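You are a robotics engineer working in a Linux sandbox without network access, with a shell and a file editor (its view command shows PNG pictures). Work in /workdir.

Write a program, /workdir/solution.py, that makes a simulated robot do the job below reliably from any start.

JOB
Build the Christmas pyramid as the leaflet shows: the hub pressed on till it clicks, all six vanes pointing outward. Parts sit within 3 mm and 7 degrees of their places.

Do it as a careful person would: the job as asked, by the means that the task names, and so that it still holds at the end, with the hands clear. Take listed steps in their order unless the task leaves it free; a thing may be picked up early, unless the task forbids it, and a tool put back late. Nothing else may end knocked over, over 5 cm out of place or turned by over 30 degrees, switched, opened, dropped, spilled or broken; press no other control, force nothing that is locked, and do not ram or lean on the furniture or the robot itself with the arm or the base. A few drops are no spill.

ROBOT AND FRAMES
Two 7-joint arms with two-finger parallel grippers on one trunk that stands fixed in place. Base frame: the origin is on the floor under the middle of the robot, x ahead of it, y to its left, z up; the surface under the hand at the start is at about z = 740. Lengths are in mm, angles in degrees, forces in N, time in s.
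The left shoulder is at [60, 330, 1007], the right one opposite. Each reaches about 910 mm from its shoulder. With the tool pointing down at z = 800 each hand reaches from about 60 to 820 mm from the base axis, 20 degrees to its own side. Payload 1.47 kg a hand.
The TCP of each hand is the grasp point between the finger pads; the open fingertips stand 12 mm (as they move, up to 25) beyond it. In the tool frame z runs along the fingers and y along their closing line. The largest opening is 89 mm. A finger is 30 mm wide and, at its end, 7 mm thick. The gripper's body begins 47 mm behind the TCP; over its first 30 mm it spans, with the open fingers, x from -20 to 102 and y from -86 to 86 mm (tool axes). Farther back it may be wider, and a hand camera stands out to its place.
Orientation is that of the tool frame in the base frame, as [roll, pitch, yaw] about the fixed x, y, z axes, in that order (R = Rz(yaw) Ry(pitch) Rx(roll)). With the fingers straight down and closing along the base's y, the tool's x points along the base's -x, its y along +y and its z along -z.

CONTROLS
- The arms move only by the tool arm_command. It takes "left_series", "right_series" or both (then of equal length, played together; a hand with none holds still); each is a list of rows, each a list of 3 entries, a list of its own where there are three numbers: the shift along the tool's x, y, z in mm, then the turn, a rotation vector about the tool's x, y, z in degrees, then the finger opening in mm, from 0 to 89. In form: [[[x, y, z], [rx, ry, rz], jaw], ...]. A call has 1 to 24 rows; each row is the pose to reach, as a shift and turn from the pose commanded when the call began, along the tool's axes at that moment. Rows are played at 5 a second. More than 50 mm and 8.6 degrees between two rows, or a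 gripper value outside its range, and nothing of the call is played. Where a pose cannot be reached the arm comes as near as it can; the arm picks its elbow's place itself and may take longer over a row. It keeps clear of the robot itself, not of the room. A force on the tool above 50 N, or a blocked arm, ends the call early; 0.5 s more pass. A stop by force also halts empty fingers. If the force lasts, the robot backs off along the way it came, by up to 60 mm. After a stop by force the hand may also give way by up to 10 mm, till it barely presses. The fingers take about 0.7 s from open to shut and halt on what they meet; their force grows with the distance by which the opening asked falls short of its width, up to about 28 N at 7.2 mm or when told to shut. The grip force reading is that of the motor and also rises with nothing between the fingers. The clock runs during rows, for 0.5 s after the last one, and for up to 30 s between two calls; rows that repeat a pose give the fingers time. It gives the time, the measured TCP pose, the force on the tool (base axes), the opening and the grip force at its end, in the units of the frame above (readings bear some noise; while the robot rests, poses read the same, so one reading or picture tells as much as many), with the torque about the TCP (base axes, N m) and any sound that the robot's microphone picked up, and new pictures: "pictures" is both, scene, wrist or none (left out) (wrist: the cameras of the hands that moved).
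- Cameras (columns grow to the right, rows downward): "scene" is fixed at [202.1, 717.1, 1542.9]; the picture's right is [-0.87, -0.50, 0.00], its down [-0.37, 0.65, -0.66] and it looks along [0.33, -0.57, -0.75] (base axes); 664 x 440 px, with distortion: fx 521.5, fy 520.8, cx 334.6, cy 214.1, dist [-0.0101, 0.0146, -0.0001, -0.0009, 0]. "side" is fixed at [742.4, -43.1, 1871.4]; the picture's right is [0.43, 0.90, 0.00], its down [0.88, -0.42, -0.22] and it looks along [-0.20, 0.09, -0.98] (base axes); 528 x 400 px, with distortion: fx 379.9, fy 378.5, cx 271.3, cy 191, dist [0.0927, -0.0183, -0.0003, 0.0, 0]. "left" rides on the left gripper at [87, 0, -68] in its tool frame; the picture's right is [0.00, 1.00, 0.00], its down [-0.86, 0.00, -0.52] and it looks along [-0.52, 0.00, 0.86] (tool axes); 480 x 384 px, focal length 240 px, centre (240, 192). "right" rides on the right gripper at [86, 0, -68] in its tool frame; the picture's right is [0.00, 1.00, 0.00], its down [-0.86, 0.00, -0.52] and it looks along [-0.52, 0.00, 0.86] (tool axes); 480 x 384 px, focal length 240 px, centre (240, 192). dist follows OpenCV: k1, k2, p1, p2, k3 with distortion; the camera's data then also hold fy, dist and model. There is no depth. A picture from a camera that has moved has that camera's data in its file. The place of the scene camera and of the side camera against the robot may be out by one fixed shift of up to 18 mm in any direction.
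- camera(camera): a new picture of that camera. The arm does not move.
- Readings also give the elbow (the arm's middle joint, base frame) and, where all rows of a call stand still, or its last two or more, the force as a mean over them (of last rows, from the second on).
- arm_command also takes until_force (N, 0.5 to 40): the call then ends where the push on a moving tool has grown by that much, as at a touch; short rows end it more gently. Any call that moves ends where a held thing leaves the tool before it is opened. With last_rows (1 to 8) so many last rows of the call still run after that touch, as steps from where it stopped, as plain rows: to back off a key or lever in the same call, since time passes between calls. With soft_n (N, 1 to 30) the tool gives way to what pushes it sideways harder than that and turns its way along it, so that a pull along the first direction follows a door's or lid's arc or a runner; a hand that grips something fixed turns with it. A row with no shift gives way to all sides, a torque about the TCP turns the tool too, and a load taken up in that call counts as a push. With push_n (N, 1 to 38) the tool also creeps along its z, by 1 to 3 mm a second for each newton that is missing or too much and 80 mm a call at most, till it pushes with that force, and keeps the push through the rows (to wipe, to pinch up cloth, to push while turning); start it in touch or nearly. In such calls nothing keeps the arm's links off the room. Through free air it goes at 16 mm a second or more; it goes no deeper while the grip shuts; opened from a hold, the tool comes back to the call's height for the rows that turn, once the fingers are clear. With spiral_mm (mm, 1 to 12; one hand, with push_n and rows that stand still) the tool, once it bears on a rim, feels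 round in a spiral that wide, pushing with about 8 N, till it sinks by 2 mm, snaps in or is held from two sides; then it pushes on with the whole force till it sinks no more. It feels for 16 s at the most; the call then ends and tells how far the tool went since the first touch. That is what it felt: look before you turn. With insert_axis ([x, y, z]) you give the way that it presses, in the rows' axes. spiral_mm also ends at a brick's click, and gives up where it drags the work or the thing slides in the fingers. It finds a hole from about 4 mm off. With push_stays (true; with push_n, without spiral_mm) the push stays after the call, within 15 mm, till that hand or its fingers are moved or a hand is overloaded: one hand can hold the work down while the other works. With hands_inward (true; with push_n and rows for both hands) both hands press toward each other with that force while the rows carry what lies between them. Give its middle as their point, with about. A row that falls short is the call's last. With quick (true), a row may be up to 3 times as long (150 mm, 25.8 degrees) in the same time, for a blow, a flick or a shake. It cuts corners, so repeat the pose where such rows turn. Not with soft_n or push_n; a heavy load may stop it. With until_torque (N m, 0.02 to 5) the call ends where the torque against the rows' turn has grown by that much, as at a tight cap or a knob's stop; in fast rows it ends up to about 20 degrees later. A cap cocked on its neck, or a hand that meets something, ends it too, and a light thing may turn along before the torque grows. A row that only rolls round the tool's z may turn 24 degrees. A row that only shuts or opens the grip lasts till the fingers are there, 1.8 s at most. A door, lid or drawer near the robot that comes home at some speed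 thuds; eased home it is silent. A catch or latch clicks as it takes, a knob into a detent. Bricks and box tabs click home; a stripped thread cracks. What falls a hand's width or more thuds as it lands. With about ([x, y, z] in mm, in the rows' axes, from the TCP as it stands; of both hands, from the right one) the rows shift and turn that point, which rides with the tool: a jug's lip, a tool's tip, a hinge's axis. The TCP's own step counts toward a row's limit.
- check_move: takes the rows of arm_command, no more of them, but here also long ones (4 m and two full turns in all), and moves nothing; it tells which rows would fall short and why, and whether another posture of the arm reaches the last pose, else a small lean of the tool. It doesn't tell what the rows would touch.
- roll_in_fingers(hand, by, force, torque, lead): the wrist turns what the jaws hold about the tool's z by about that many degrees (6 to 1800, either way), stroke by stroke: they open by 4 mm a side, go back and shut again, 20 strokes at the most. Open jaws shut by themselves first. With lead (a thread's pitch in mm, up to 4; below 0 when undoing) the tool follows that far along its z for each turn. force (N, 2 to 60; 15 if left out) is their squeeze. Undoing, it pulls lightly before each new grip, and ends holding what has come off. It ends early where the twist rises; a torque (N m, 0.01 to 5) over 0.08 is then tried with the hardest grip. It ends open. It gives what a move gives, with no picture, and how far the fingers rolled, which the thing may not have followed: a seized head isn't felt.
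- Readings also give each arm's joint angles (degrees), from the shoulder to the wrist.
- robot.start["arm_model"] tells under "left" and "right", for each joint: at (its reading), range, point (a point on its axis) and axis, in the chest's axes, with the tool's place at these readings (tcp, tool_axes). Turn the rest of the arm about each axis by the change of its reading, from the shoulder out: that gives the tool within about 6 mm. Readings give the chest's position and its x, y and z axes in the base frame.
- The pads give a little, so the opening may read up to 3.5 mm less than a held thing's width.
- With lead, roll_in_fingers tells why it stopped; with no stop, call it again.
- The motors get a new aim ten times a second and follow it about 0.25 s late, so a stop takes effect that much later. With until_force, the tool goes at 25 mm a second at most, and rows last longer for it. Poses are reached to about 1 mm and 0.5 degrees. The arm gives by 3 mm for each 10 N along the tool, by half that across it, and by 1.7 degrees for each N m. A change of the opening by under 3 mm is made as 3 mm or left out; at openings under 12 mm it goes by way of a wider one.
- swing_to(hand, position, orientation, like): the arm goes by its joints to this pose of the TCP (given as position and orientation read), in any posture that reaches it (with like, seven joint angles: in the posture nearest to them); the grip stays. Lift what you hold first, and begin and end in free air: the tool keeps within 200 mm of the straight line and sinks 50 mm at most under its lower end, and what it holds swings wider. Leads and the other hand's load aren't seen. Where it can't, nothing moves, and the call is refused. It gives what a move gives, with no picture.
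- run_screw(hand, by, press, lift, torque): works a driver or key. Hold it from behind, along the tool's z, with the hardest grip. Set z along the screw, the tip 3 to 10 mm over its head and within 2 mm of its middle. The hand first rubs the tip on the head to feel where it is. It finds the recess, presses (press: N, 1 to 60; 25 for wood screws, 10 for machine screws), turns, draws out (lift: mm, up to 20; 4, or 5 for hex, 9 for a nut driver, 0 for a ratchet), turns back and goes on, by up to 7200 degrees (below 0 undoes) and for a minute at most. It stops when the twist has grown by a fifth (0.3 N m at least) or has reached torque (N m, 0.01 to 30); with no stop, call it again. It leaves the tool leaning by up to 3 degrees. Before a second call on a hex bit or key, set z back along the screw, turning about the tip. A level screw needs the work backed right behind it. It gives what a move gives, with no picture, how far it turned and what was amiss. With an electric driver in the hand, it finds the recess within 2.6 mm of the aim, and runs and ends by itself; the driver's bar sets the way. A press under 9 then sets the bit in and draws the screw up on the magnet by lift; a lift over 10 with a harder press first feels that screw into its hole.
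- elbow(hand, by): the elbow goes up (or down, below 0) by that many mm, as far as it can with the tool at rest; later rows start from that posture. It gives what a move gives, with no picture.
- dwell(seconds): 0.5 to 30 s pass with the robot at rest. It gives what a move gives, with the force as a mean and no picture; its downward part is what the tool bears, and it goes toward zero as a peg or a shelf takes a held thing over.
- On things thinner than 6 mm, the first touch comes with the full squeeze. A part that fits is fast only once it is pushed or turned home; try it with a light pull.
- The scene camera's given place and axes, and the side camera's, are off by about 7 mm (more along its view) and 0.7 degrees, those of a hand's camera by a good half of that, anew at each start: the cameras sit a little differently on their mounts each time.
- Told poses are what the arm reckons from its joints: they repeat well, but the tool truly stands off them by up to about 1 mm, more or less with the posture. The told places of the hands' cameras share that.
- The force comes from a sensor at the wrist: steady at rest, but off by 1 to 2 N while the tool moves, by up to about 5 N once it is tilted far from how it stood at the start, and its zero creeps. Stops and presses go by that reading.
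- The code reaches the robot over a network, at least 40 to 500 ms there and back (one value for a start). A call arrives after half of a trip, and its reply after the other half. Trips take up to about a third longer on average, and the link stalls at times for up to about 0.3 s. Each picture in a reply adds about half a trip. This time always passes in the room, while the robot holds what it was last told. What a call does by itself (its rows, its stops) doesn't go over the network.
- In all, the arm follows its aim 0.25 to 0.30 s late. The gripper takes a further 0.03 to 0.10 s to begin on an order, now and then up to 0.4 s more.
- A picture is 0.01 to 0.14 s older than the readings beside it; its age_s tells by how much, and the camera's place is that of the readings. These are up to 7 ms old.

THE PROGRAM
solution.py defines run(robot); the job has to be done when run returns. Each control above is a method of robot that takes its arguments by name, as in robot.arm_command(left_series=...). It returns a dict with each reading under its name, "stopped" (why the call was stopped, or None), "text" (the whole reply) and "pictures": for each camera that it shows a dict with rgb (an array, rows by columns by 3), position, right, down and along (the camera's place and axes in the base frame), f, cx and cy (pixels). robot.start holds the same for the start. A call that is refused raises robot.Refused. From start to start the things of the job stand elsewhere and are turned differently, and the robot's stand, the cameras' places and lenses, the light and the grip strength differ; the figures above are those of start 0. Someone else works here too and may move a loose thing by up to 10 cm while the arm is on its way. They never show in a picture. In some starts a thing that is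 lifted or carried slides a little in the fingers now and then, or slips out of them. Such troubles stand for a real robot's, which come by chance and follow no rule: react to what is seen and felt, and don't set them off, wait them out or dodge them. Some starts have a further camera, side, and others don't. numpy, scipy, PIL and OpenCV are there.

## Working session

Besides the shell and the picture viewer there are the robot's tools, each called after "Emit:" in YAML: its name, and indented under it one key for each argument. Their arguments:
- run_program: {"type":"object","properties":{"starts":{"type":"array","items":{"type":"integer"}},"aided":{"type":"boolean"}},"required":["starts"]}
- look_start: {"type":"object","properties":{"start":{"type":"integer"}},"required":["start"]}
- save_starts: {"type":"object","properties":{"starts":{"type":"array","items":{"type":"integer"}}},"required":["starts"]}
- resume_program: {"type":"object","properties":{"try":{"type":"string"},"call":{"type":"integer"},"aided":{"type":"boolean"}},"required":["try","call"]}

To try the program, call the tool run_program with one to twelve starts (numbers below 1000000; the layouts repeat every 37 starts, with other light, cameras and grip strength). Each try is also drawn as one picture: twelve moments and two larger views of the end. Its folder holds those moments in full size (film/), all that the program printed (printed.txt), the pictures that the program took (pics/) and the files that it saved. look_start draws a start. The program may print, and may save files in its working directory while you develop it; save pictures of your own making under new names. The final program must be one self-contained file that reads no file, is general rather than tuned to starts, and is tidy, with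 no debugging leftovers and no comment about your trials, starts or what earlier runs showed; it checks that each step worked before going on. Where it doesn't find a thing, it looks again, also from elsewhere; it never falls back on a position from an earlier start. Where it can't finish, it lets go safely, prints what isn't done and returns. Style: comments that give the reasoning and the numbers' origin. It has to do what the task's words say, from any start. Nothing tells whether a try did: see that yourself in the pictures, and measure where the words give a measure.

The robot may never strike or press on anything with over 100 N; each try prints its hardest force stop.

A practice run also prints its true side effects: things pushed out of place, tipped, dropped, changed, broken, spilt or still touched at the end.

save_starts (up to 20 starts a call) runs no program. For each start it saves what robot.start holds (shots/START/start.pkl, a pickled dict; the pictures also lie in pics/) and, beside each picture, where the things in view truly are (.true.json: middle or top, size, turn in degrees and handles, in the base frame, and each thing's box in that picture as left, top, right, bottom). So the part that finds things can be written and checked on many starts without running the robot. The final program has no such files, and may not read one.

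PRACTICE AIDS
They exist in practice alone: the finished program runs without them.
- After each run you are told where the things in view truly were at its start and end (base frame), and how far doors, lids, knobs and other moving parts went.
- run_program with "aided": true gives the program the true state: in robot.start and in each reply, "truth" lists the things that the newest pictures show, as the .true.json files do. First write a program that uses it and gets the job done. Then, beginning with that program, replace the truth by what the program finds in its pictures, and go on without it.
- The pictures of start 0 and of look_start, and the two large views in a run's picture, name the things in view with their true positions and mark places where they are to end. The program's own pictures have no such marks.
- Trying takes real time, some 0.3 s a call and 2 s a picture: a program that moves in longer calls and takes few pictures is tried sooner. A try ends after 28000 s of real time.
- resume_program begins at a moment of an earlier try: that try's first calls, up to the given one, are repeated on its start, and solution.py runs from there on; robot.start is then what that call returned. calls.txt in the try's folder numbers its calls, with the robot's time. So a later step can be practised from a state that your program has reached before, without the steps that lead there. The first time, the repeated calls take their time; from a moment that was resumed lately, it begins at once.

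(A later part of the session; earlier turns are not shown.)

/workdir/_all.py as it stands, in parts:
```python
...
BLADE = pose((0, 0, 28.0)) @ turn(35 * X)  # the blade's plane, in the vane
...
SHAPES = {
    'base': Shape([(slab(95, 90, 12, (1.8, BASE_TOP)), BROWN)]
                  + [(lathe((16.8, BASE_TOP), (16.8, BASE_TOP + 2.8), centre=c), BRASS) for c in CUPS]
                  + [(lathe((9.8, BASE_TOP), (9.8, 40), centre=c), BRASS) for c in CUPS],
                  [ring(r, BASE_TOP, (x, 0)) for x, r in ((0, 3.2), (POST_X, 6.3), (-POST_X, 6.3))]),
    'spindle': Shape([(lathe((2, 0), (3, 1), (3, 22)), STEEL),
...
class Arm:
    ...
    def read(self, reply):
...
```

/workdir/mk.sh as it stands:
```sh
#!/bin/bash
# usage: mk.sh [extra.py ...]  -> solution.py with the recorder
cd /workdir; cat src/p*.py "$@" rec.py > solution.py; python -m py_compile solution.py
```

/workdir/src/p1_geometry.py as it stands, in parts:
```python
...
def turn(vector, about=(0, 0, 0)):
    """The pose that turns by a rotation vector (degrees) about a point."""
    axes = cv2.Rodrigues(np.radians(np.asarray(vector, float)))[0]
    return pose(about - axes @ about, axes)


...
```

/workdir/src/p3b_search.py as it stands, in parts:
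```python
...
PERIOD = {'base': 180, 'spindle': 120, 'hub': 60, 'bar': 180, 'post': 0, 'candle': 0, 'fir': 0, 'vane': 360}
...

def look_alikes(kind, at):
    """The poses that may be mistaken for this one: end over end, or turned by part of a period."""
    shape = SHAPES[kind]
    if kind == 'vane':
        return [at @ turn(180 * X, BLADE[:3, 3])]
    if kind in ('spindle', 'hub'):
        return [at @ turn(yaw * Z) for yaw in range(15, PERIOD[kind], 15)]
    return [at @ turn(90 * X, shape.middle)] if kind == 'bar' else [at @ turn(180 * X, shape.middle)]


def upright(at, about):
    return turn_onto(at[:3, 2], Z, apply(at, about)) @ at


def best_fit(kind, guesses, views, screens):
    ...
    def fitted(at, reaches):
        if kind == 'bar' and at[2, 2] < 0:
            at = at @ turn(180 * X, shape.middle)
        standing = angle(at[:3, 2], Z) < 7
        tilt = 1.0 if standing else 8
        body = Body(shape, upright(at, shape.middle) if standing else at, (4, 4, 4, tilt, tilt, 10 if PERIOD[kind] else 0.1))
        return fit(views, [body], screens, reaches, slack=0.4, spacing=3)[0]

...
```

```bash
cd /workdir; cat src/p4_arm.py src/p5_motion.py
```

```text
# ---------------------------------------------------------------------------------------------
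# Arms
# ---------------------------------------------------------------------------------------------

OPEN = 89.0  # the fingers' widest opening


def told_camera(picture):
    return frame(picture['position'], picture['down'], picture['along'])


def dot(a, b):
    return (a * b).sum(-1)


def wrap(degrees):
    return (degrees + 180) % 360 - 180


class Chain:
    """One arm's kinematics in the base frame. Each of its axes is square to the next."""

    def __init__(self, start, side):
        model = start['arm_model'][side]
        moved = pose(start['chest position'], np.transpose(start['chest axes']))
        self.axes, self.points = np.zeros((2, 7, 3))
        for j, (reading, axis, point) in enumerate(zip(model['at'], unit(model['axis']), np.array(model['point']))):
            self.axes[j], self.points[j] = moved[:3, :3] @ axis, apply(moved, point)
            moved = moved @ turn(-reading * axis, point)
        self.tool = moved @ pose(model['tcp'], np.transpose(model['tool_axes']))
        self.shoulder = self.points[0]
        # A margin of 10 degrees leaves room for the robot's own choice of elbow during rows. The
        # tighter bounds on the elbow and the wrist keep the arm from folding onto itself.
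        self.low, self.high = (np.array(model['range']) + [10, -10]).T
        self.low[5], self.high[[3, 5]] = -70, (160, 140)
        self.zero = self.angles(self.axes)

    def angles(self, axes):
        """Each of the first six joints' angles, as the turn from the axis before to the axis after."""
        before = np.concatenate([np.broadcast_to(self.axes[1], axes[..., :1, :].shape), axes[..., :5, :]], -2)
        after = axes[..., 1:, :]
        return np.degrees(np.arctan2(dot(np.cross(before, after), axes[..., :6, :]), dot(before, after)))

    def forward(self, joints):
        """The tool's poses, and the points on the joints' axes, for rows of joint angles."""
        moved, points = np.tile(np.eye(4), (len(joints), 1, 1)), []
        for axis, point, degrees in zip(self.axes, self.points, np.transpose(joints)):
            points.append(moved[:, :3, :3] @ point + moved[:, :3, 3])
            step = np.tile(np.eye(4), (len(joints), 1, 1))
            step[:, :3, :3] = Rotation.from_rotvec(np.outer(degrees, axis), degrees=True).as_matrix()
            step[:, :3, 3] = point - step[:, :3, :3] @ point
            moved = moved @ step
        return moved @ self.tool, np.stack(points, 1)

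    def postures(self, tools):
        """All postures for the tool poses: whose each is, its joint angles, and how awkward it is.

        With the last joint's angle chosen, the wrist's place and axis are known. The distance from
        the shoulder gives the elbow's angle, and the arm's plane follows since the forearm is square
        to the wrist's axis. Vectors in the arm's plane are written as complex numbers.
        """
        last = np.arange(self.low[6], self.high[6] + 1, 5.0)
        back = np.array([inv(self.tool) @ turn(-a * self.axes[6], self.points[6]) for a in last])
        line = (tools[:, None, :3] @ (back @ np.r_[self.points[5], 1])[..., None])[..., 0] - self.shoulder
        wrist = (tools[:, None, :3, :3] @ (back[:, :3, :3] @ self.axes[5])[..., None])[..., 0]
        plane = self.axes[2] + 1j * np.cross(self.axes[3], self.axes[2])
        upper, fore = (self.points[3] - self.shoulder) @ plane, (self.points[5] - self.points[3]) @ plane
        # The last 8 mm of the reach are left unused: there the elbow is nearly straight.
        spare = abs(upper) + abs(fore) - 8 - norm(line)
        owner, which = np.nonzero((spare > 0) & (norm(line) > 150))
        line, wrist, spare = line[owner, which], wrist[owner, which], spare[owner, which]
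        bend = np.arccos((dot(line, line) - abs(upper) ** 2 - abs(fore) ** 2) / (2 * abs(upper * fore)))
        elbow = np.exp(1j * (np.angle(upper / fore) + bend))
        pointing = np.exp(-1j * np.angle(upper + fore * elbow))
        third, fifth = pointing, (self.axes[4] @ plane) * elbow * pointing
        line = unit(line)
        across = wrist - dot(wrist, line)[:, None] * line
        cosine = -fifth.real / fifth.imag * dot(wrist, line) / np.maximum(norm(across), 1e-9)
        found = []
        keep = np.flatnonzero(np.abs(cosine) < 1)
        line, across, cosine = line[keep], unit(across[keep]), cosine[keep, None]
        for way in (1, -1):
            side = cosine * across + way * np.sqrt(1 - cosine ** 2) * np.cross(line, across)
            upper_axis, fore_axis, arm = (c.real[:, None] * line + c.imag[:, None] * side
                                          for c in (third[keep], fifth[keep], upper * pointing[keep]))
            # The elbow belongs above the line from the shoulder to the wrist.
            raised = dot(unit(arm - dot(arm, line)[:, None] * line), unit(Z - line[:, 2:] * line))
            for flip in (1, -1):
                axes = np.stack([np.broadcast_to(self.axes[0], line.shape),
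                                 flip * unit(np.cross(self.axes[0], upper_axis)), upper_axis, np.cross(line, side),
                                 fore_axis, wrist[keep], tools[owner[keep], :3, :3] @ (self.axes[6] @ self.tool[:3, :3])], 1)
                joints = np.c_[wrap(self.angles(axes) - self.zero), last[which[keep]]]
                margin = np.minimum(joints - self.low, self.high - joints).min(1)
                awkward = (3 * (1 - raised) + (joints[:, 2] / 110) ** 2 + (joints[:, 4] / 130) ** 2
                           + ramp(margin, 25, 0) ** 2 + 1.5 * ramp(spare[keep], 40, 0) ** 2)
                good = (margin >= 0) & (raised > 0.1)
                found.append((owner[keep][good], joints[good], awkward[good]))
        return map(np.concatenate, zip(*found))

    def solve(self, tools, like, effort=1.0):
        """For each pose the best posture and its cost, which is infinite where there is none.

        Turning a joint 200 degrees away from `like` costs `effort`.
        """
        tools = np.reshape(tools, (-1, 4, 4))
        like = np.broadcast_to(like, (len(tools), 7))
        best, costs = np.array(like), np.full(len(tools), np.inf)
        for first in range(0, len(tools), 500):
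            owner, joints, cost = self.postures(tools[first:first + 500])
            owner = owner + first
            cost = cost + effort * norm(joints - like[owner]) / 200
            order = np.lexsort((cost, owner))
            order = order[np.unique(owner[order], return_index=True)[1]]
            best[owner[order]], costs[owner[order]] = joints[order], cost[order]
        return best, costs

    def balls(self, joints):
        """Balls (x, y, z, radius) that enclose the links; the last six enclose the gripper."""
        tools, points = self.forward(np.reshape(joints, (-1, 7)))
        shoulder, elbow, wrist = points[:, 0], points[:, 3], points[:, 5]
        balls = [(shoulder + share * (elbow - shoulder), 70) for share in (0.35, 0.7, 1)]
        balls += [(elbow + share * (wrist - elbow), 66) for share in (0.2, 0.4, 0.6, 0.8, 1)]
        balls += [(tools[:, :3] @ (*place, 1), radius) for place, radius in (
            ((0, 0, -255), 52), ((0, 0, -205), 48),
            ((0, 0, -160), 52), ((-8, 0, -105), 60), ((0, 42, -50), 48), ((0, -42, -50), 48), ((0, 0, -5), 50),
            ((90, 0, -84), 30))]
        return np.stack([np.c_[centre, np.full(len(centre), radius)] for centre, radius in balls], 1)


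class Mishap(Exception):
    """A step did not go as planned; the job goes on from whatever is then seen."""


class Arm:
    """One arm: its latest readings, its moves, and what it holds."""

    def __init__(self, robot, side):
        self.robot, self.side = robot, side
        self.chain = Chain(robot.start, side)
        self.cloth = np.full(3, 128.0)  # the table's colour in this hand's pictures
        self.jaw, self.settled = OPEN, True
        self.held, self.in_hand = None, None  # the thing, and its pose in the tool
        self.read(robot.start)
        # The camera's told place on the hand is off by some 4 mm and 0.4 degrees, says the task.
        self.told_mount = inv(self.at) @ told_camera(robot.start['pictures'][side])
        self.mount = Body(None, self.told_mount, (5, 5, 5, 0.4, 0.4, 0.4), pivot=(0, 0, 0))

    def read(self, reply):
        side = self.side
        self.at = pose(reply[f'{side}_position'],
                       Rotation.from_euler('xyz', reply[f'{side}_orientation'], degrees=True).as_matrix())
        self.joints = np.array(reply[f'{side}_joint angles'])
        self.width = reply[f'{side}_width']
        self.force = np.array(reply.get(f'{side}_mean force', reply[f'{side}_force']))
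        self.stopped, self.text = reply['stopped'], reply['text']
        if self.held:
            self.held.at = self.at @ self.in_hand

    def rows(self, poses, **options):
        """Plays the poses as rows. They count from the measured pose, so a steady lag cancels."""
        self.settle()
        steps = [inv(self.at) @ at for at in poses]
        series = [[step[:3, 3].tolist(), rotvec(step).tolist(), float(self.jaw)] for step in steps]
        self.read(self.robot.arm_command(**{f'{self.side}_series': series}, pictures='none', **options))

    def move(self, *goals, step=25.0, rest=1, **options):
        """Moves along straight lines through the goals, `step` mm a row; a stop ends the move."""
        poses, last = [], self.at
        for goal in goals:
            distance, degrees = apart(last, goal)
            count = int(max(distance / step, degrees / 7)) + 1
            poses += [between(last, goal, (k + 1) / count) for k in range(count)]
            last = goal
        poses += [last] * rest
        for part in np.array_split(poses, (len(poses) + 23) // 24):
            self.rows(part, **options)
            if self.stopped:
                return

    def shift(self, by, **options):
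        self.move(pose(by) @ self.at, **options)

    def set_jaw(self, opening):
        self.jaw = opening
        self.rows([self.at] * 2)

    def swing(self, joints, goal=None):
        goal = self.chain.forward([joints])[0][0] if goal is None else goal
        self.read(self.robot.swing_to(
            hand=self.side, position=goal[:3, 3].tolist(), like=np.asarray(joints).tolist(),
            orientation=Rotation.from_matrix(goal[:3, :3]).as_euler('xyz', degrees=True).tolist()))
        self.settled = False

    def settle(self):
        """A swing returns while the tool still has about a millimetre to go."""
        if not self.settled:
            self.read(self.robot.dwell(seconds=0.5))
        self.settled = True

    def screens(self, tool=None):
        opening = round(self.width)
        return [(shape, self.at if tool is None else tool) for shape in (pads(opening), links(opening))]


# ---------------------------------------------------------------------------------------------
# Keeping clear
# ---------------------------------------------------------------------------------------------

ROOMY = 20.0  # gaps beyond this are not told apart
ARMS_APART = 25.0  # least gap between the balls of the two arms


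class Obstacles:
    """Some things as they stand now, with the table, and the wall behind it at x = `wall`."""

    def __init__(self, things, wall, lowest=TABLE):
        self.wall, self.lowest = wall, lowest
        self.points = np.vstack([apply(thing.at, thing.shape.skin) for thing in things] + [np.zeros((1, 3))])
        self.tree = cKDTree(self.points)
        self.slabs = [(Shape([(thing.shape.corners[0], WOOD)]), thing.at) for thing in things if thing.kind in SLABS]

    def flat_gaps(self, points):
        """Each point's distance from the table, the wall, and the faces of the large things."""
        flat = points.reshape(-1, 3)
        gaps = np.minimum(flat[:, 2] - self.lowest, self.wall - flat[:, 0])
        for shape, at in self.slabs:
            local = apply(inv(at), flat)
            near = ((local > shape.points.min(0) - ROOMY) & (local < shape.points.max(0) + ROOMY)).all(1)
            gaps[near] = np.minimum(gaps[near], shape.gaps(local[near])[:, 0])
        return gaps.reshape(points.shape[:-1])

    def hand_gap(self, tool, opening):
        """How far the gripper is from everything. Its body counts as 4 mm larger than its fingers."""
        shape, (corners, extra) = half_hand(round(opening)), hand_corners(round(opening))
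        gap = min((self.flat_gaps(apply(tool, corners)) - extra).min(), ROOMY)
        local = apply(inv(tool), self.points[self.points @ tool[:3, 2] < tool[:3, 3] @ tool[:3, 2] + 26 + gap])
        local[:, 1] = np.abs(local[:, 1])
        local = local[((local > shape.points.min(0) - gap - 4) & (local < shape.points.max(0) + gap + 4)).all(1)]
        if len(local):
            gap = min(gap, (shape.gaps(local).min(1) - 4 * ramp(fingertip(opening) - local[:, 2], 25, 60)).min())
        return gap

    def ball_gaps(self, balls):
        near = self.tree.query(balls[..., :3], distance_upper_bound=balls[..., 3].max() + ROOMY)[0]
        return np.minimum(np.minimum(near, self.flat_gaps(balls[..., :3])) - balls[..., 3], ROOMY)

    def load_gap(self, thing, at):
        points = apply(at, thing.shape.skin[::3])
        return min(self.tree.query(points, distance_upper_bound=ROOMY)[0].min(), self.flat_gaps(points).min())


def arm_gaps(balls, others):
    """The gap between each posture's balls and the other arm's."""
    others = others.reshape(-1, 4)
    return (norm(balls[:, :, None, :3] - others[:, :3]) - balls[:, :, None, 3] - others[:, 3]).min((1, 2))


class Mover:
    """Both arms among the things: it finds clear ways for them, and places to look from."""

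    def __init__(self, robot):
        self.robot = robot
        self.arms = [Arm(robot, side) for side in ('left', 'right')]
        self.things = []
        # Until the table has been seen, the hands stay over the tallest part and before the leaflet.
        self.wall, self.lowest = 800.0, TABLE + 210

    def other(self, arm):
        return self.arms[arm is self.arms[0]]

    def obstacles(self, *without):
        held = [arm.held for arm in self.arms]
        return Obstacles([thing for thing in self.things if thing not in (*without, *held)], self.wall, self.lowest)

    def gaps_along(self, arm, tools, balls, obstacles):
        """The least gap of the arm, its hand and its load at each step of a way."""
        rough = obstacles.ball_gaps(balls)
        gaps = rough[:, :-6].min(1) + 8  # the balls are some 8 mm larger than the links
        for k, tool in enumerate(tools):
            if rough[k, -6:].min() < ROOMY:
                gaps[k] = min(gaps[k], obstacles.hand_gap(tool, arm.width))
            if arm.held:
                gaps[k] = min(gaps[k], obstacles.load_gap(arm.held, tool @ arm.in_hand))
        return gaps

    def swing_is_clear(self, arm, first, last, obstacles):
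        """Whether the arm may go from one posture to the other with all joints turning evenly."""
        way = np.linspace(first, last, int(np.abs(last - first) @ (1, 1, 1, 1, .5, .5, .3) / 2.5) + 2)
        tools, balls = arm.chain.forward(way)[0], arm.chain.balls(way)
        others = self.other(arm).chain.balls(self.other(arm).joints)
        apart_by = arm_gaps(balls, others)
        # The trunk lies behind x = 150 and under the shoulders' height plus 150.
        at_trunk = (balls[:, 6:, 0] - balls[:, 6:, 3] < 130) & (balls[:, 6:, 2] - balls[:, 6:, 3] < 1160)
        if apart_by.min() < min(ARMS_APART, apart_by[0] - 1) or at_trunk[1:].any():
            return False
        if tools[:, 2, 3].min() < tools[[0, -1], 2, 3].min() - 35:  # swing_to allows 50
            return False
        gaps = self.gaps_along(arm, tools, balls, obstacles)
        # The gap has to open as the tool leaves either end.
        needed = np.minimum(15, np.minimum(*(gaps[k] - 1 + 0.1 * norm(tools[:, :3, 3] - tools[k, :3, 3]) for k in (0, -1))))
        return (gaps >= needed).all()

    def home(self, arm):
        """A posture high over the arm's own side, out of the other's way."""
        side = np.sign(arm.chain.shoulder[1])
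        return arm.chain.solve(frame((400, 470 * side, 1130), heading(90 + 20 * side), 0.25 * X - Z) @ turn(180 * Z),
                               np.zeros(7))[0][0]

    def route(self, arm, goal, obstacles):
        """Postures that lead to the goal: straight there, or by way of higher ones at either end."""
        def raised(joints):
            tool = arm.chain.forward([joints])[0][0]
            inward = unit((arm.chain.shoulder - tool[:3, 3]) * (1, 1, 0))
            shifts = [up * Z + back * inward for up, back in ((60, 0), (130, 15), (220, 50), (300, 110))]
            shifts += [50 * Z - 90 * tool[:3, 2]]
            found, costs = arm.chain.solve([pose(shift) @ tool for shift in shifts], joints, effort=8)
            return list(found[np.isfinite(costs)])

        nodes = [arm.joints, goal, *raised(arm.joints), *raised(goal), self.home(arm)]
        nodes += raised((arm.joints + goal) / 2)
        # Best first; a leg is only checked once it lies on the quickest way that is left.
        queue, reached = [(0.0, 0.0, [0])], set()
        while queue:
            _, spent, way = heapq.heappop(queue)
            here = way[-1]
            if here in reached or (here and not self.swing_is_clear(arm, nodes[way[-2]], nodes[here], obstacles)):
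                continue
            if here == 1:
                return [nodes[k] for k in way[1:]]
            reached.add(here)
            for k in set(range(len(nodes))) - reached:
                more = spent + 60 + np.abs(nodes[k] - nodes[here]).max()
                heapq.heappush(queue, (more + (k != 1) * (60 + np.abs(nodes[k] - goal).max()), more, way + [k]))
        return None

    def travel(self, arm, joints, goal=None):
        """Takes the arm to a posture; the other arm makes way if it has to."""
        way = self.route(arm, joints, self.obstacles())
        if way is None and self.park(self.other(arm)):
            way = self.route(arm, joints, self.obstacles())
        if way is None:
            raise Mishap(f'the {arm.side} arm finds no clear way')
        self.follow(arm, way, goal)

    def follow(self, arm, way, goal=None):
        for leg, joints in enumerate(way):
            # swing_to keeps within 200 mm of the straight line, so a wide arc is taken in parts.
            ends, middle = np.split(arm.chain.forward([arm.joints, joints, *np.linspace(arm.joints, joints, 9)])[0][:, :3, 3], [2])
            parts = 1 + int(norm(middle - np.linspace(*ends, 9)).max() / 140)
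            for k, step in enumerate(np.linspace(arm.joints, joints, parts + 1)[1:]):
                try:
                    arm.swing(step, goal if (leg, k) == (len(way) - 1, parts - 1) else None)
                except self.robot.Refused as refusal:
                    raise Mishap(f'the {arm.side} arm would not swing: {refusal}') from refusal
                if arm.stopped:
                    raise Mishap(f'the {arm.side} arm was stopped on its way: {arm.stopped}')

    def park(self, arm):
        """Sends the arm home. Tells whether it moved."""
        home = self.home(arm)
        way = np.abs(arm.joints - home).max() > 10 and self.route(arm, home, self.obstacles())
        if way:
            self.follow(arm, way)
        return bool(way)

    def make_room(self, arm, postures):
        other = self.other(arm)
        if arm_gaps(arm.chain.balls(postures), other.chain.balls(other.joints)).min() < ARMS_APART + 10:
            self.park(other)

    def screens_of_other(self, arm):
        other = self.other(arm)
        links_ = [(ball(radius - 10), pose(centre)) for *centre, radius in other.chain.balls(other.joints)[0, 2:-6]]
        return [*other.screens(), (HOUSING, other.at), *links_]

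    def view_of(self, arm, picture):
        cloth = cloth_colour(picture['rgb'])
        arm.cloth = arm.cloth if cloth is None else cloth
        tool = told_camera(picture) @ inv(arm.told_mount)
        return View(picture, tool, arm.mount, [*arm.screens(tool), *self.screens_of_other(arm)], arm.cloth)

    def snap(self, arm):
        arm.settle()
        return self.view_of(arm, self.robot.camera(camera=arm.side)['pictures'][arm.side])

    def viewpoints(self, arm, eyes, target, costs, sights=None, keep_off=(), hand_side=(0, 0, 0)):
        """Yields postures that look at the target from one of the eyes, the best first.

        `costs` rates the eyes. `sights` are points that nothing should hide; `keep_off` are more
        postures of the other arm to stay clear of; `hand_side` is where the gripper had best be.
        """
        other, obstacles = self.other(arm), self.obstacles()
        rolls = np.arange(-180, 180, 45)
        # The gripper shows at the picture's lower edge, so the camera aims 5 degrees under the target.
        tools = np.array([frame(eye, Z + 0.01 * X, target - eye) @ turn(roll * Z) @ turn(-5 * X) @ inv(arm.mount.at)
                          for eye in eyes for roll in rolls])
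        joints, total = arm.chain.solve(tools, arm.joints)
        total = total + np.repeat(costs, len(rolls)) + tools[:, :3, 0] @ hand_side
        others = other.chain.balls([other.joints, *keep_off])
        screens = screens_of(self.things) + self.screens_of_other(arm)
        blocked, queue = {}, [(cost, False, k) for k, cost in enumerate(total) if np.isfinite(cost)]
        heapq.heapify(queue)
        while queue:
            cost, rated, k = heapq.heappop(queue)
            eye = k // len(rolls)
            if not rated:
                if eye not in blocked:
                    blocked[eye] = 0 if sights is None else hidden(eyes[eye], sights + 8 * unit(eyes[eye] - sights), screens).mean()
                heapq.heappush(queue, (cost + 5 * blocked[eye], True, k))
                continue
            balls = arm.chain.balls(joints[k])
            if (arm_gaps(balls, others)[0] > ARMS_APART + 5
                    and self.gaps_along(arm, tools[k:k + 1], balls, obstacles)[0] > 16):
                yield cost, joints[k], tools[k]

    def look_from(self, arm, eyes, target, costs, **wishes):
        """A picture from the best viewpoint that the arm can get to, or None."""
        obstacles = self.obstacles()
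        for _, joints, tool in itertools.islice(self.viewpoints(arm, eyes, target, costs, **wishes), 6):
            way = self.route(arm, joints, obstacles)
            if way:
                self.follow(arm, way, tool)
                return self.snap(arm)
        return None
```

```bash
cd /workdir; cat src/p6_stock.py; cat rec.py rp.py fake.py x_survey.py
```

```text
# ---------------------------------------------------------------------------------------------
# Knowing where everything is
# ---------------------------------------------------------------------------------------------

ORDER = ('spindle', 'fir', 'post', 'bar', 'candle', 'hub', 'vane')  # the leaflet's steps 2 to 8
TABLE_DEPTH = 690.0  # from the wall to the near edge, as measured; only used to aim the cameras


class Seat:
    """A place for a part on its host, and how far the part sinks into it (`depth`)."""

    def __init__(self, kind, host, place, depth, yaw=0.0):
        self.kind, self.host, self.depth = kind, host, depth
        self.on_host = pose(place) @ turn(yaw * Z)


# The yaws are those of the leaflet's view from above.
SEATS = [Seat('spindle', 'base', (0, 0, BASE_TOP - 20), 20, yaw=30),
         *(Seat('fir', 'spindle', FIR_CIRCLE * heading(a) + (PLATTER_TOP - 10) * Z, 10) for a in (0, 120, 240)),
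         *(Seat('post', 'base', (x, 0, BASE_TOP - 16), 16) for x in (POST_X, -POST_X)),
         Seat('bar', 'base', (0, 0, BASE_TOP + 124), 42),
         *(Seat('candle', 'base', (*cup, 26), 14) for cup in CUPS),
         Seat('hub', 'spindle', (0, 0, 168), 18, yaw=30),
         *(Seat('vane', 'hub', SLOT_CIRCLE * heading(a) + (HUB_TOP - 12) * Z, 12, yaw=a) for a in range(0, 360, 60))]


def off_seat(kind, at, seat):
    """How far a part is from a seat's pose, in mm and degrees; it may be turned as its likeness allows."""
    local = inv(seat) @ at
    period = PERIOD[kind] if kind in ('bar', 'vane') else 0
    yaw = abs((azimuth(local[:3, 0]) + period / 2) % period - period / 2) if period else 0
    return norm(apply(local, SHAPES[kind].middle) - SHAPES[kind].middle), np.hypot(angle(local[:3, 2], Z), yaw)


class Watcher(Mover):
    """Keeps the list of things true to what the cameras show."""

    def __init__(self, robot):
        super().__init__(robot)
        self.table, self.finger_views = None, {}

    def all_of(self, kind):
        return [thing for thing in self.things if thing.kind == kind]

    def built(self, kind):
        return [thing for thing in self.all_of(kind) if thing.seat or kind in SLABS]

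    def missing(self, kind):
        return (1 if kind in SLABS else sum(seat.kind == kind for seat in SEATS)) - len(self.all_of(kind))

    def host(self, seat):
        return next(iter(self.built(seat.host)), None)

    def seat_pose(self, seat):
        return self.host(seat).at @ seat.on_host

    def free_seats(self, kind):
        return [seat for seat in SEATS if seat.kind == kind and self.host(seat)
                and not any(thing.seat is seat for thing in self.things)]

    def riders(self, host):
        return [thing for thing in self.things if thing.seat and self.host(thing.seat) is host]

    def update(self, thing, at):
        """Takes a new pose for a thing; what is built onto it goes along."""
        at = flat_on_table(at) if thing.kind in SLABS else at
        for rider in self.riders(thing):
            self.update(rider, at @ inv(thing.at) @ rider.at)
        thing.at = at

    def forget(self, thing):
        for rider in self.riders(thing):
            self.forget(rider)
        if thing in self.things:
            self.things.remove(thing)

    def body_of(self, thing):
        """The thing as a body to measure, as free to move as its place lets it be."""
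        yaw = 8 if PERIOD.get(thing.kind) else 0.1
        if thing.kind in SLABS:
            return Body(thing.shape, thing.at, (4, 4, 1, 0.15, 0.15, 3))
        if thing.seat:
            return Body(thing.shape, thing.at, (2.5, 2.5, 2, 2, 2, yaw), pivot=(0, 0, 5))
        tilt = 1 if thing.tilt < 3 else 4
        return Body(thing.shape, thing.at, (3, 3, 3, tilt, tilt, yaw))

    def calibrate(self):
        """Finds each hand camera's true place from the outlines of its own fingers at three openings."""
        views = []
        for opening in (25, 55, OPEN):
            rows = [[[0, 0, 0], [0, 0, 0], opening]] * 2
            reply = self.robot.arm_command(left_series=rows, right_series=rows, pictures='none')
            for arm in self.arms:
                arm.read(reply)
            for arm in self.arms:
                picture, width = self.robot.camera(camera=arm.side)['pictures'][arm.side], round(arm.width, 1)
                views.append(self.view_of(arm, picture))
                self.finger_views[View(picture, np.eye(4), arm.mount, [(links(width), np.eye(4))], arm.cloth)] = pads(width)
        self.fit_mounts([], [], (24, 16, 10, 6, 3, 2))
        return views[-2:]

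    def fit_mounts(self, views, things, reaches):
        """The fingers fix a camera's place well but its aim less so; large things seen from all round fix that."""
        fingers = Body(pads(OPEN), np.eye(4), np.full(6, 0.001))
        fingers.shape_in = self.finger_views.get
        bodies = [Body(thing.shape, thing.at, (5, 5, 0.5, 0.1, 0.1, 2)) for thing in things]
        for body in bodies:
            body.shape_in = dict.fromkeys(views, body.shape).get
        fit([*self.finger_views, *views], [fingers, *bodies], reaches=reaches,
            slack=[0.001] * len(self.finger_views) + [0.3] * len(views), mounts=[arm.mount for arm in self.arms])
        for thing, body in zip(things, bodies):
            self.update(thing, body.at)

    def look_or_clear(self, arm, *where, **wishes):
        """As look_from; if the other arm is in the way, it goes home first."""
        view = self.look_from(arm, *where, **wishes)
        if view is None and self.park(self.other(arm)):
            view = self.look_from(arm, *where, **wishes)
        return view

    def survey(self, shift=0.0):
        """Pictures of the whole table from 380 mm over it, each arm taking its own side.

        The gripper is held on a different side for each, which shows up errors in the camera's aim.
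        """
        views, wall, middle = [], self.table[1, 0], self.table[:, 1].mean()
        for arm in self.arms:
            out = np.sign(arm.chain.shoulder[1]) * Y
            if arm.jaw != OPEN:
                arm.set_jaw(OPEN)
            for before, aside, hand_side in ((420, 110, -out), (610, 120, -X), (610, 370, -X), (400, 380, out)):
                target = np.array([wall - before + 40 + shift, middle, TABLE]) + (aside + shift) * out
                eyes = [target + (-back, 0, 380) for back in (40, 120, 200)]
                views.append(self.look_or_clear(arm, eyes, target, (0, 1, 2), hand_side=1.5 * hand_side))
        return [view for view in views if view]

    def first_look(self):
        views = self.calibrate()
        self.table = find_table(views)
        if self.table is None:
            raise Mishap('the table is not to be seen')
        self.wall = self.table[1, 0] - 150  # the leaflet's upper edge is some 100 mm from the wall
        views += self.survey()
        self.table = find_table(views)
        self.find_slabs(views)
        self.fit_mounts(views, [thing for thing in self.things if thing.kind != 'leaflet'], (6, 4, 3, 2, 2))
        self.find_missing(views, self.table)
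        self.lowest = TABLE
        if not self.missing('leaflet'):
            self.wall = self.table[1, 0] - 10

    def find_slabs(self, views):
        for kind in ('leaflet', 'base', 'dark board', 'light board'):
            found = self.missing(kind) and find_slab(kind, views, self.things, self.table)
            if found:
                self.things.append(found)

    def find_seated(self, views):
        """Finds parts that are in their seats already."""
        for kind in ORDER:
            for seat in self.free_seats(kind):
                at = self.seat_pose(seat)
                near = best_views(views, apply(at, SHAPES[kind].middle), 4)
                if near and self.missing(kind):
                    body = best_fit(kind, [at], near, screens_of(self.things))
                    if self.shows(kind, body, near) and self.sits(kind, body.at, seat):
                        self.things.append(Thing(kind, body.at, near))
                        self.things[-1].seat = seat

    def sits(self, kind, at, seat):
        distance, degrees = off_seat(kind, at, self.seat_pose(seat))
        return distance < 4 and degrees < 7

    def shows(self, kind, body, views):
        """Whether the body's outline lies on edges, and its colour within them."""
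        maps = [evidence(view, MAIN_COLOUR[kind]) for view in views]
        return merit(body) > 0.5 and cover(kind, body.at[None, :3, :3], body.at[None, :3, 3], views, maps)[0] > -0.1

    def find_missing(self, views, bounds):
        self.find_slabs(views)
        self.find_seated(views)
        for kind in MAIN_COLOUR:
            if kind == 'post':
                self.find_posts_on_board(views)
            if self.missing(kind):
                self.things += find_parts(kind, self.missing(kind), views, self.things, bounds)

    def find_posts_on_board(self, views):
        """Posts have the light board's colour, so they are sought by their edges at its holes."""
        found = []
        for board, way, hole in itertools.product(self.all_of('light board') * bool(self.missing('post')), (1, -1), POST_HOLES):
            at = board.at @ pose((*np.multiply(way, hole), BOARD_TOP - POST_HOLE_DEPTH))
            near = best_views(views, apply(at, SHAPES['post'].middle), 5)
            if near:
                body = fit(near, [Body(SHAPES['post'], at, (1.5, 1.5, 1, 0.7, 0.7, 0.1))], screens_of(self.things), (4, 3, 2), 0.4, 3)[0]
                found.append((merit(body), Thing('post', body.at, near)))
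        for worth, post in sorted(found, key=lambda pair: -pair[0]):
            TRACE.append(('post', worth))
            if worth > 0.5 and self.missing('post') and all(norm(post.middle - other.middle) > 20 for other in self.all_of('post')):
                self.things.append(post)



# ---- development recorder ----
import pickle as _pickle, time as _time, sys as _sys
np.set_printoptions(precision=2, suppress=True, linewidth=200)
class Recorder:
    def __init__(s, robot):
        s.r = robot; s.start = robot.start; s.Refused = robot.Refused; s.f = open('rec.pkl', 'wb'); s.n = 0
        s.put(('start', {}, robot.start))
    def put(s, x):
        n, k, r = x
        if isinstance(r, dict):
            r = dict(r); r['pictures'] = {c: {**p, 'rgb': cv2.imencode('.png', p['rgb'])[1]} for c, p in (r.get('pictures') or {}).items() if c in ('left', 'right')}
        _pickle.dump((n, k, r, _time.process_time()), s.f); s.f.flush()
    def __getattr__(s, name):
        def call(**k):
            s.n += 1
            try: r = getattr(s.r, name)(**k)
            except s.Refused as e:
                s.put((name, k, str(e))); raise
            s.put((name, k, r)); return r
        return call
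_run = run
def run(robot):
    _run(Recorder(robot))
from dev import *
from tr import truth
def load(run):
    out=[];f=open(f'/workdir/runs/{run}/rec.pkl','rb')
    while True:
        try: out.append(pickle.load(f))
        except (EOFError,pickle.UnpicklingError): return out
def unpack(r):
    r=dict(r);r['pictures']={c:{**p,'rgb':cv2.imdecode(p['rgb'],1)} for c,p in r['pictures'].items()};return r
def views_of(run,upto=None):
    """Mover after calibration, and all later views, by call number"""
    rec=load(run);rb=Replay(rec);m=Watcher(rb);vs={-k-1:v for k,v in enumerate(m.calibrate())}
    for n,(name,k,r,_) in enumerate(rec):
        if n<=rb.n or isinstance(r,str) or (upto and n not in upto and name=='camera'): continue
        if name=='camera': a=m.arms[k['camera']=='right'];vs[n]=m.view_of(a,unpack(r)['pictures'][a.side])
        elif 'left_position' in r:
            for a in m.arms: a.read(r)
    return m,vs
class End(BaseException): pass
class Replay:
    class Refused(Exception): pass
    def __init__(s,rec,stop=None): s.rec=rec;s.start=unpack(rec[0][2]);s.n=0;s.stop=stop or len(rec)
    def __getattr__(s,name):
        def call(**k):
            s.n+=1
            if s.n>=s.stop: raise End()
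            n,kk,r,_=s.rec[s.n]
            if n!=name: raise End(f'diverged at {s.n}: {n} vs {name}')
            if isinstance(r,str): raise s.Refused(r)
            return unpack(r)
        return call
from dev import *
class Fake:
    class Refused(Exception): pass
    def __init__(s,start):
        s.start=start;s.state={k:v for k,v in start.items() if k not in('pictures','arm_model')};s.ch={a:Chain(start,a) for a in('left','right')};s.n=0;s.t=0;s.verbose=0
    def T(s,a): return pose(s.state[a+'_position'],Rotation.from_euler('xyz',s.state[a+'_orientation'],degrees=True).as_matrix())
    def set(s,a,T,like):
        q,c=s.ch[a].solve(T,like,30)
        if not np.isfinite(c[0]): print('FAKE: unreachable',a,T[:3,3])
        s.state[a+'_position']=T[:3,3].tolist();s.state[a+'_orientation']=Rotation.from_matrix(T[:3,:3]).as_euler('xyz',degrees=True).tolist();s.state[a+'_joint angles']=q[0].tolist()
    def swing_to(s,hand,position,orientation,like):
        s.t+=max(1.4,np.abs(np.array(like)-s.state[hand+'_joint angles']).max()/45)+.5;s.n+=1
        s.set(hand,pose(position,Rotation.from_euler('xyz',orientation,degrees=True).as_matrix()),like)
        if s.verbose: print('swing',hand,np.round(position),np.round(like))
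        return dict(s.state)
    def arm_command(s,**k):
        for a in('left','right'):
            if a+'_series' in k:
                r=k[a+'_series'][-1];s.set(a,s.T(a)@pose(r[0],turn(r[1])[:3,:3]),s.state[a+'_joint angles']);s.state[a+'_width']=r[2];s.t+=len(k[a+'_series'])/5+.8
        s.n+=1
        return dict(s.state)
    def camera(s,camera): s.t+=2;s.n+=1;return dict(pictures={camera:s.start['pictures'][camera]})
def run(robot):
    m=Watcher(robot);m.first_look()
    print({k:m.missing(k) for k in (*SLABS,*ORDER) if m.missing(k)},round(_time.process_time()))
```

```bash
cd /workdir; cat dev.py tr.py t4.py; ls runs runs/* | head -80; ls shots | head -50; ls worlds v
```

```text
import glob,os,sys,pickle,time
exec(compile(''.join(open(f).read() for f in sorted(glob.glob('/workdir/src/p*.py'))),'/workdir/_all.py','exec'))
open('/workdir/_all.py','w').write(''.join(open(f).read() for f in sorted(glob.glob('/workdir/src/p*.py'))))
np.set_printoptions(precision=2,suppress=True,linewidth=200)
def told(p):
    C=np.c_[p['right'],p['down'],p['along']];u,_,v=np.linalg.svd(C);return pose(p['position'],u@v)
def draw(view,items,screens=(),sc=3,crop=True,pad=25,size=None):
    P=[]
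    for shape,at in items:
        pts,n,c,w=outline(view,shape,at,[*view.screens,*screens,*[i for i in items if i[1] is not at]],3)
        if len(pts): P.append(view.project(apply(at,pts))[0])
    P=np.vstack(P) if P else np.array([[240,192.]])
    lo=np.maximum(P.min(0)-pad,0).astype(int);hi=np.minimum(P.max(0)+pad,view.size).astype(int)
    if not crop: lo,hi=np.array([0,0]),view.size
    if size: sc=min(6,size/max(hi-lo))
    im=cv2.resize(view.rgb[lo[1]:hi[1],lo[0]:hi[0],::-1].astype(np.uint8),None,fx=sc,fy=sc,interpolation=cv2.INTER_CUBIC)
    for u in (P-lo)*sc: cv2.circle(im,tuple(np.round((u-.5)*16).astype(int)),16 if sc>1.5 else 8,(255,0,255),-1,cv2.LINE_AA,4)
    return im[::-1,::-1].copy()
def sheet(ims,out='/workdir/v/a.png',width=1900,labels=None):
    rows=[[]];w=0
    for k,i in enumerate(ims):
        if labels: i=i.copy();cv2.putText(i,str(labels[k]),(2,12),0,.45,(0,0,0),3);cv2.putText(i,str(labels[k]),(2,12),0,.45,(0,255,255),1)
        if w+i.shape[1]>width and rows[-1]: rows.append([]);w=0
        rows[-1].append(i);w+=i.shape[1]+2
    R=[]
    for r in rows:
        h=max(i.shape[0] for i in r);R.append(np.hstack([cv2.copyMakeBorder(i,0,h-i.shape[0]+2,0,2,0) for i in r]))
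    w=max(r.shape[1] for r in R)
    cv2.imwrite(out,np.vstack([cv2.copyMakeBorder(r,0,0,0,w-r.shape[1],0) for r in R]))
import json,glob,sys
def truth(i):
    seen={}
    for f in glob.glob(f'shots/{i}/pics/*.true.json'):
        for t in json.load(open(f))['things']:
            seen[(t['name'],tuple(t['centre']))]=t
    return [seen[k] for k in sorted(seen)]
if __name__=='__main__':
    import collections
    by=collections.defaultdict(list)
    for i in range(37):
        for t in truth(i): by[t['name']].append((i,t))
    for n,l in by.items():
        print(n,len(l),set(tuple(t['size']) for i,t in l), set(k for i,t in l for k in t))
        if n in('red candle','turned post'): l=l[:8]
        print('; '.join(f"{i}:{int(t['centre'][0])},{int(t['centre'][1])},{int(t['centre'][2])} y{int(t['yaw'])} t{t['tilt']}" for i,t in l))
from rp import *
K={'pyramid base':'base','platter spindle':'spindle','little fir':'fir','turned post':'post','red bridge bar':'bar','red candle':'candle','wooden vane':'vane'}
ims=[]
for run in sorted(glob.glob('runs/'+sys.argv[1]+'*'))[int(sys.argv[2]):int(sys.argv[3])]:
    run=run[5:];i=int(run[9:])%37;m,vs=views_of(run);vs=list(vs.values())[:10];t0=time.time();TRACE.clear()
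    m.table=find_table(vs);m.find_slabs(vs);m.fit_mounts(vs,m.things[1:],(6,4,3,2,2));m.find_missing(vs,m.table)
    print(run,'%.0fs'%(time.time()-t0),{k:m.missing(k) for k in (*SLABS,*ORDER) if m.missing(k)},end=' ')
    for k in K.values():
        tr=[t for t in truth(i) if K[t['name']]==k];f=m.all_of(k)
        def c(t): return apply(t.at,(36.7,0,24) if k=='vane' else (0,0,36) if k=='candle' else (0,0,20) if k=='base' else t.shape.middle)
        o=[]
        for u in tr:
            if f: t=min(f,key=lambda t:norm(c(t)-u['centre']));o.append('%.1f'%norm(c(t)-u['centre'])+('/T%d'%(t.tilt-u['tilt']) if abs(t.tilt-u['tilt'])>4 else ''))
        print(k,*o,end=' | ')
    print('hub tilt',[round(t.tilt) for t in m.all_of('hub')],np.round([x[1] for x in TRACE if len(x)==2],2))
    pickle.dump(dict(things=[(t.kind,t.at) for t in m.things],table=m.table),open(f'worlds/{i}.pkl','wb'))
runs:
003_start0
004_start0
005_start46
005_start9
006_start37
006_start38
006_start39
006_start40
006_start41
006_start42
006_start43
006_start44
006_start45
006_start47
006_start48
006_start49

runs/003_start0:
calls.txt
film
film.png
pics
printed.txt
shots.pkl
solution.py

runs/004_start0:
calls.txt
film
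film.png
pics
printed.txt
shots.pkl
solution.py

runs/005_start46:
calls.txt
film
film.png
pics
printed.txt
shots.pkl
solution.py

runs/005_start9:
calls.txt
film
film.png
pics
printed.txt
shots.pkl
solution.py

runs/006_start37:
calls.txt
film
film.png
mounts.pkl
pics
printed.txt
rec.pkl
solution.py

runs/006_start38:
calls.txt
film
film.png
mounts.pkl
pics
printed.txt
rec.pkl
solution.py

runs/006_start39:
calls.txt
film
film.png
mounts.pkl
pics
0
1
10
11
12
13
14
15
16
17
18
19
2
20
21
22
23
24
25
26
27
28
29
3
30
31
32
33
34
35
36
4
5
6
7
8
9
v:
a.png
b.png
s0.png
s1.png

worlds:
0.pkl
1.pkl
10.pkl
11.pkl
12.pkl
2.pkl
3.pkl
4.pkl
5.pkl
6.pkl
7.pkl
8.pkl
```

View /workdir/start0/pics/000_scene.png

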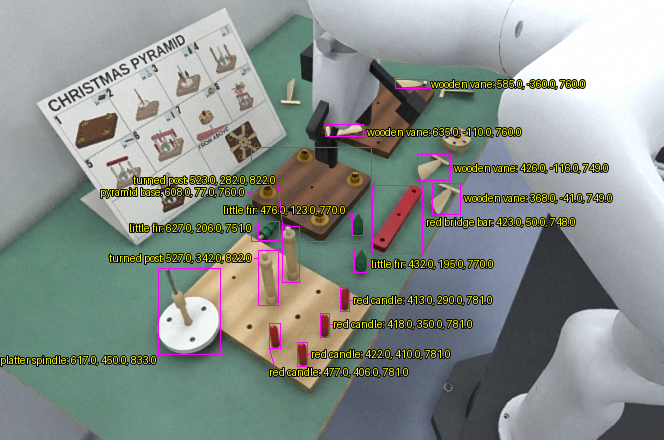

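```bash
cd /workdir; python - <<'E'
import re
s=open('src/p3b_search.py').read()
old=s[s.index("def look_alikes"):s.index("def upright")]
new='''def look_alikes(kind, at):
    """The poses that may be mistaken for this one: end over end, or turned by part of a period."""
    shape = SHAPES[kind]
    if kind == 'vane':
        return [at @ turn(180 * X, BLADE[:3, 3])]
    if kind in ('spindle', 'hub'):
        return [at @ turn(yaw * Z) for yaw in range(15, PERIOD[kind], 15)]
    if kind == 'bar':
        return [at @ turn(90 * X, shape.middle)]
    return [at @ turn(180 * X, shape.middle)] * int(at[2, 2] < 0.9)


'''
s=s.replace(old,new)
s=s.replace("""        if kind == 'bar' and at[2, 2] < 0:
""","""        # The bar is alike on both faces, and none of the others can stand on its head.
        if at[2, 2] < (0 if kind == 'bar' else -0.9):
""")
open('src/p3b_search.py','w').write(s)
E
./mk.sh x_survey.py; ls runs/006_start37/pics | head; cat runs/006_start37/calls.txt | cut -c1-200 | head -30
```

```text
000_left.json
000_left.png
000_right.json
000_right.png
000_scene.json
000_scene.png
000_side.json
000_side.png
002_left.json
002_left.png
1 1.8 s arm_command
2 2.1 s camera
3 2.6 s camera
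4 4.5 s arm_command
5 4.8 s camera
6 5.3 s camera
7 7.1 s arm_command
8 7.5 s camera
9 8.0 s camera
10 10.8 s swing_to
11 11.1 s camera
12 13.5 s swing_to
13 13.8 s camera
14 16.3 s swing_to
15 16.6 s camera
16 19.4 s swing_to
17 19.7 s camera
18 21.9 s swing_to
19 22.2 s camera
20 24.1 s swing_to
21 24.4 s camera
22 27.6 s swing_to
23 27.9 s camera
24 30.7 s swing_to
25 31.0 s camera
```

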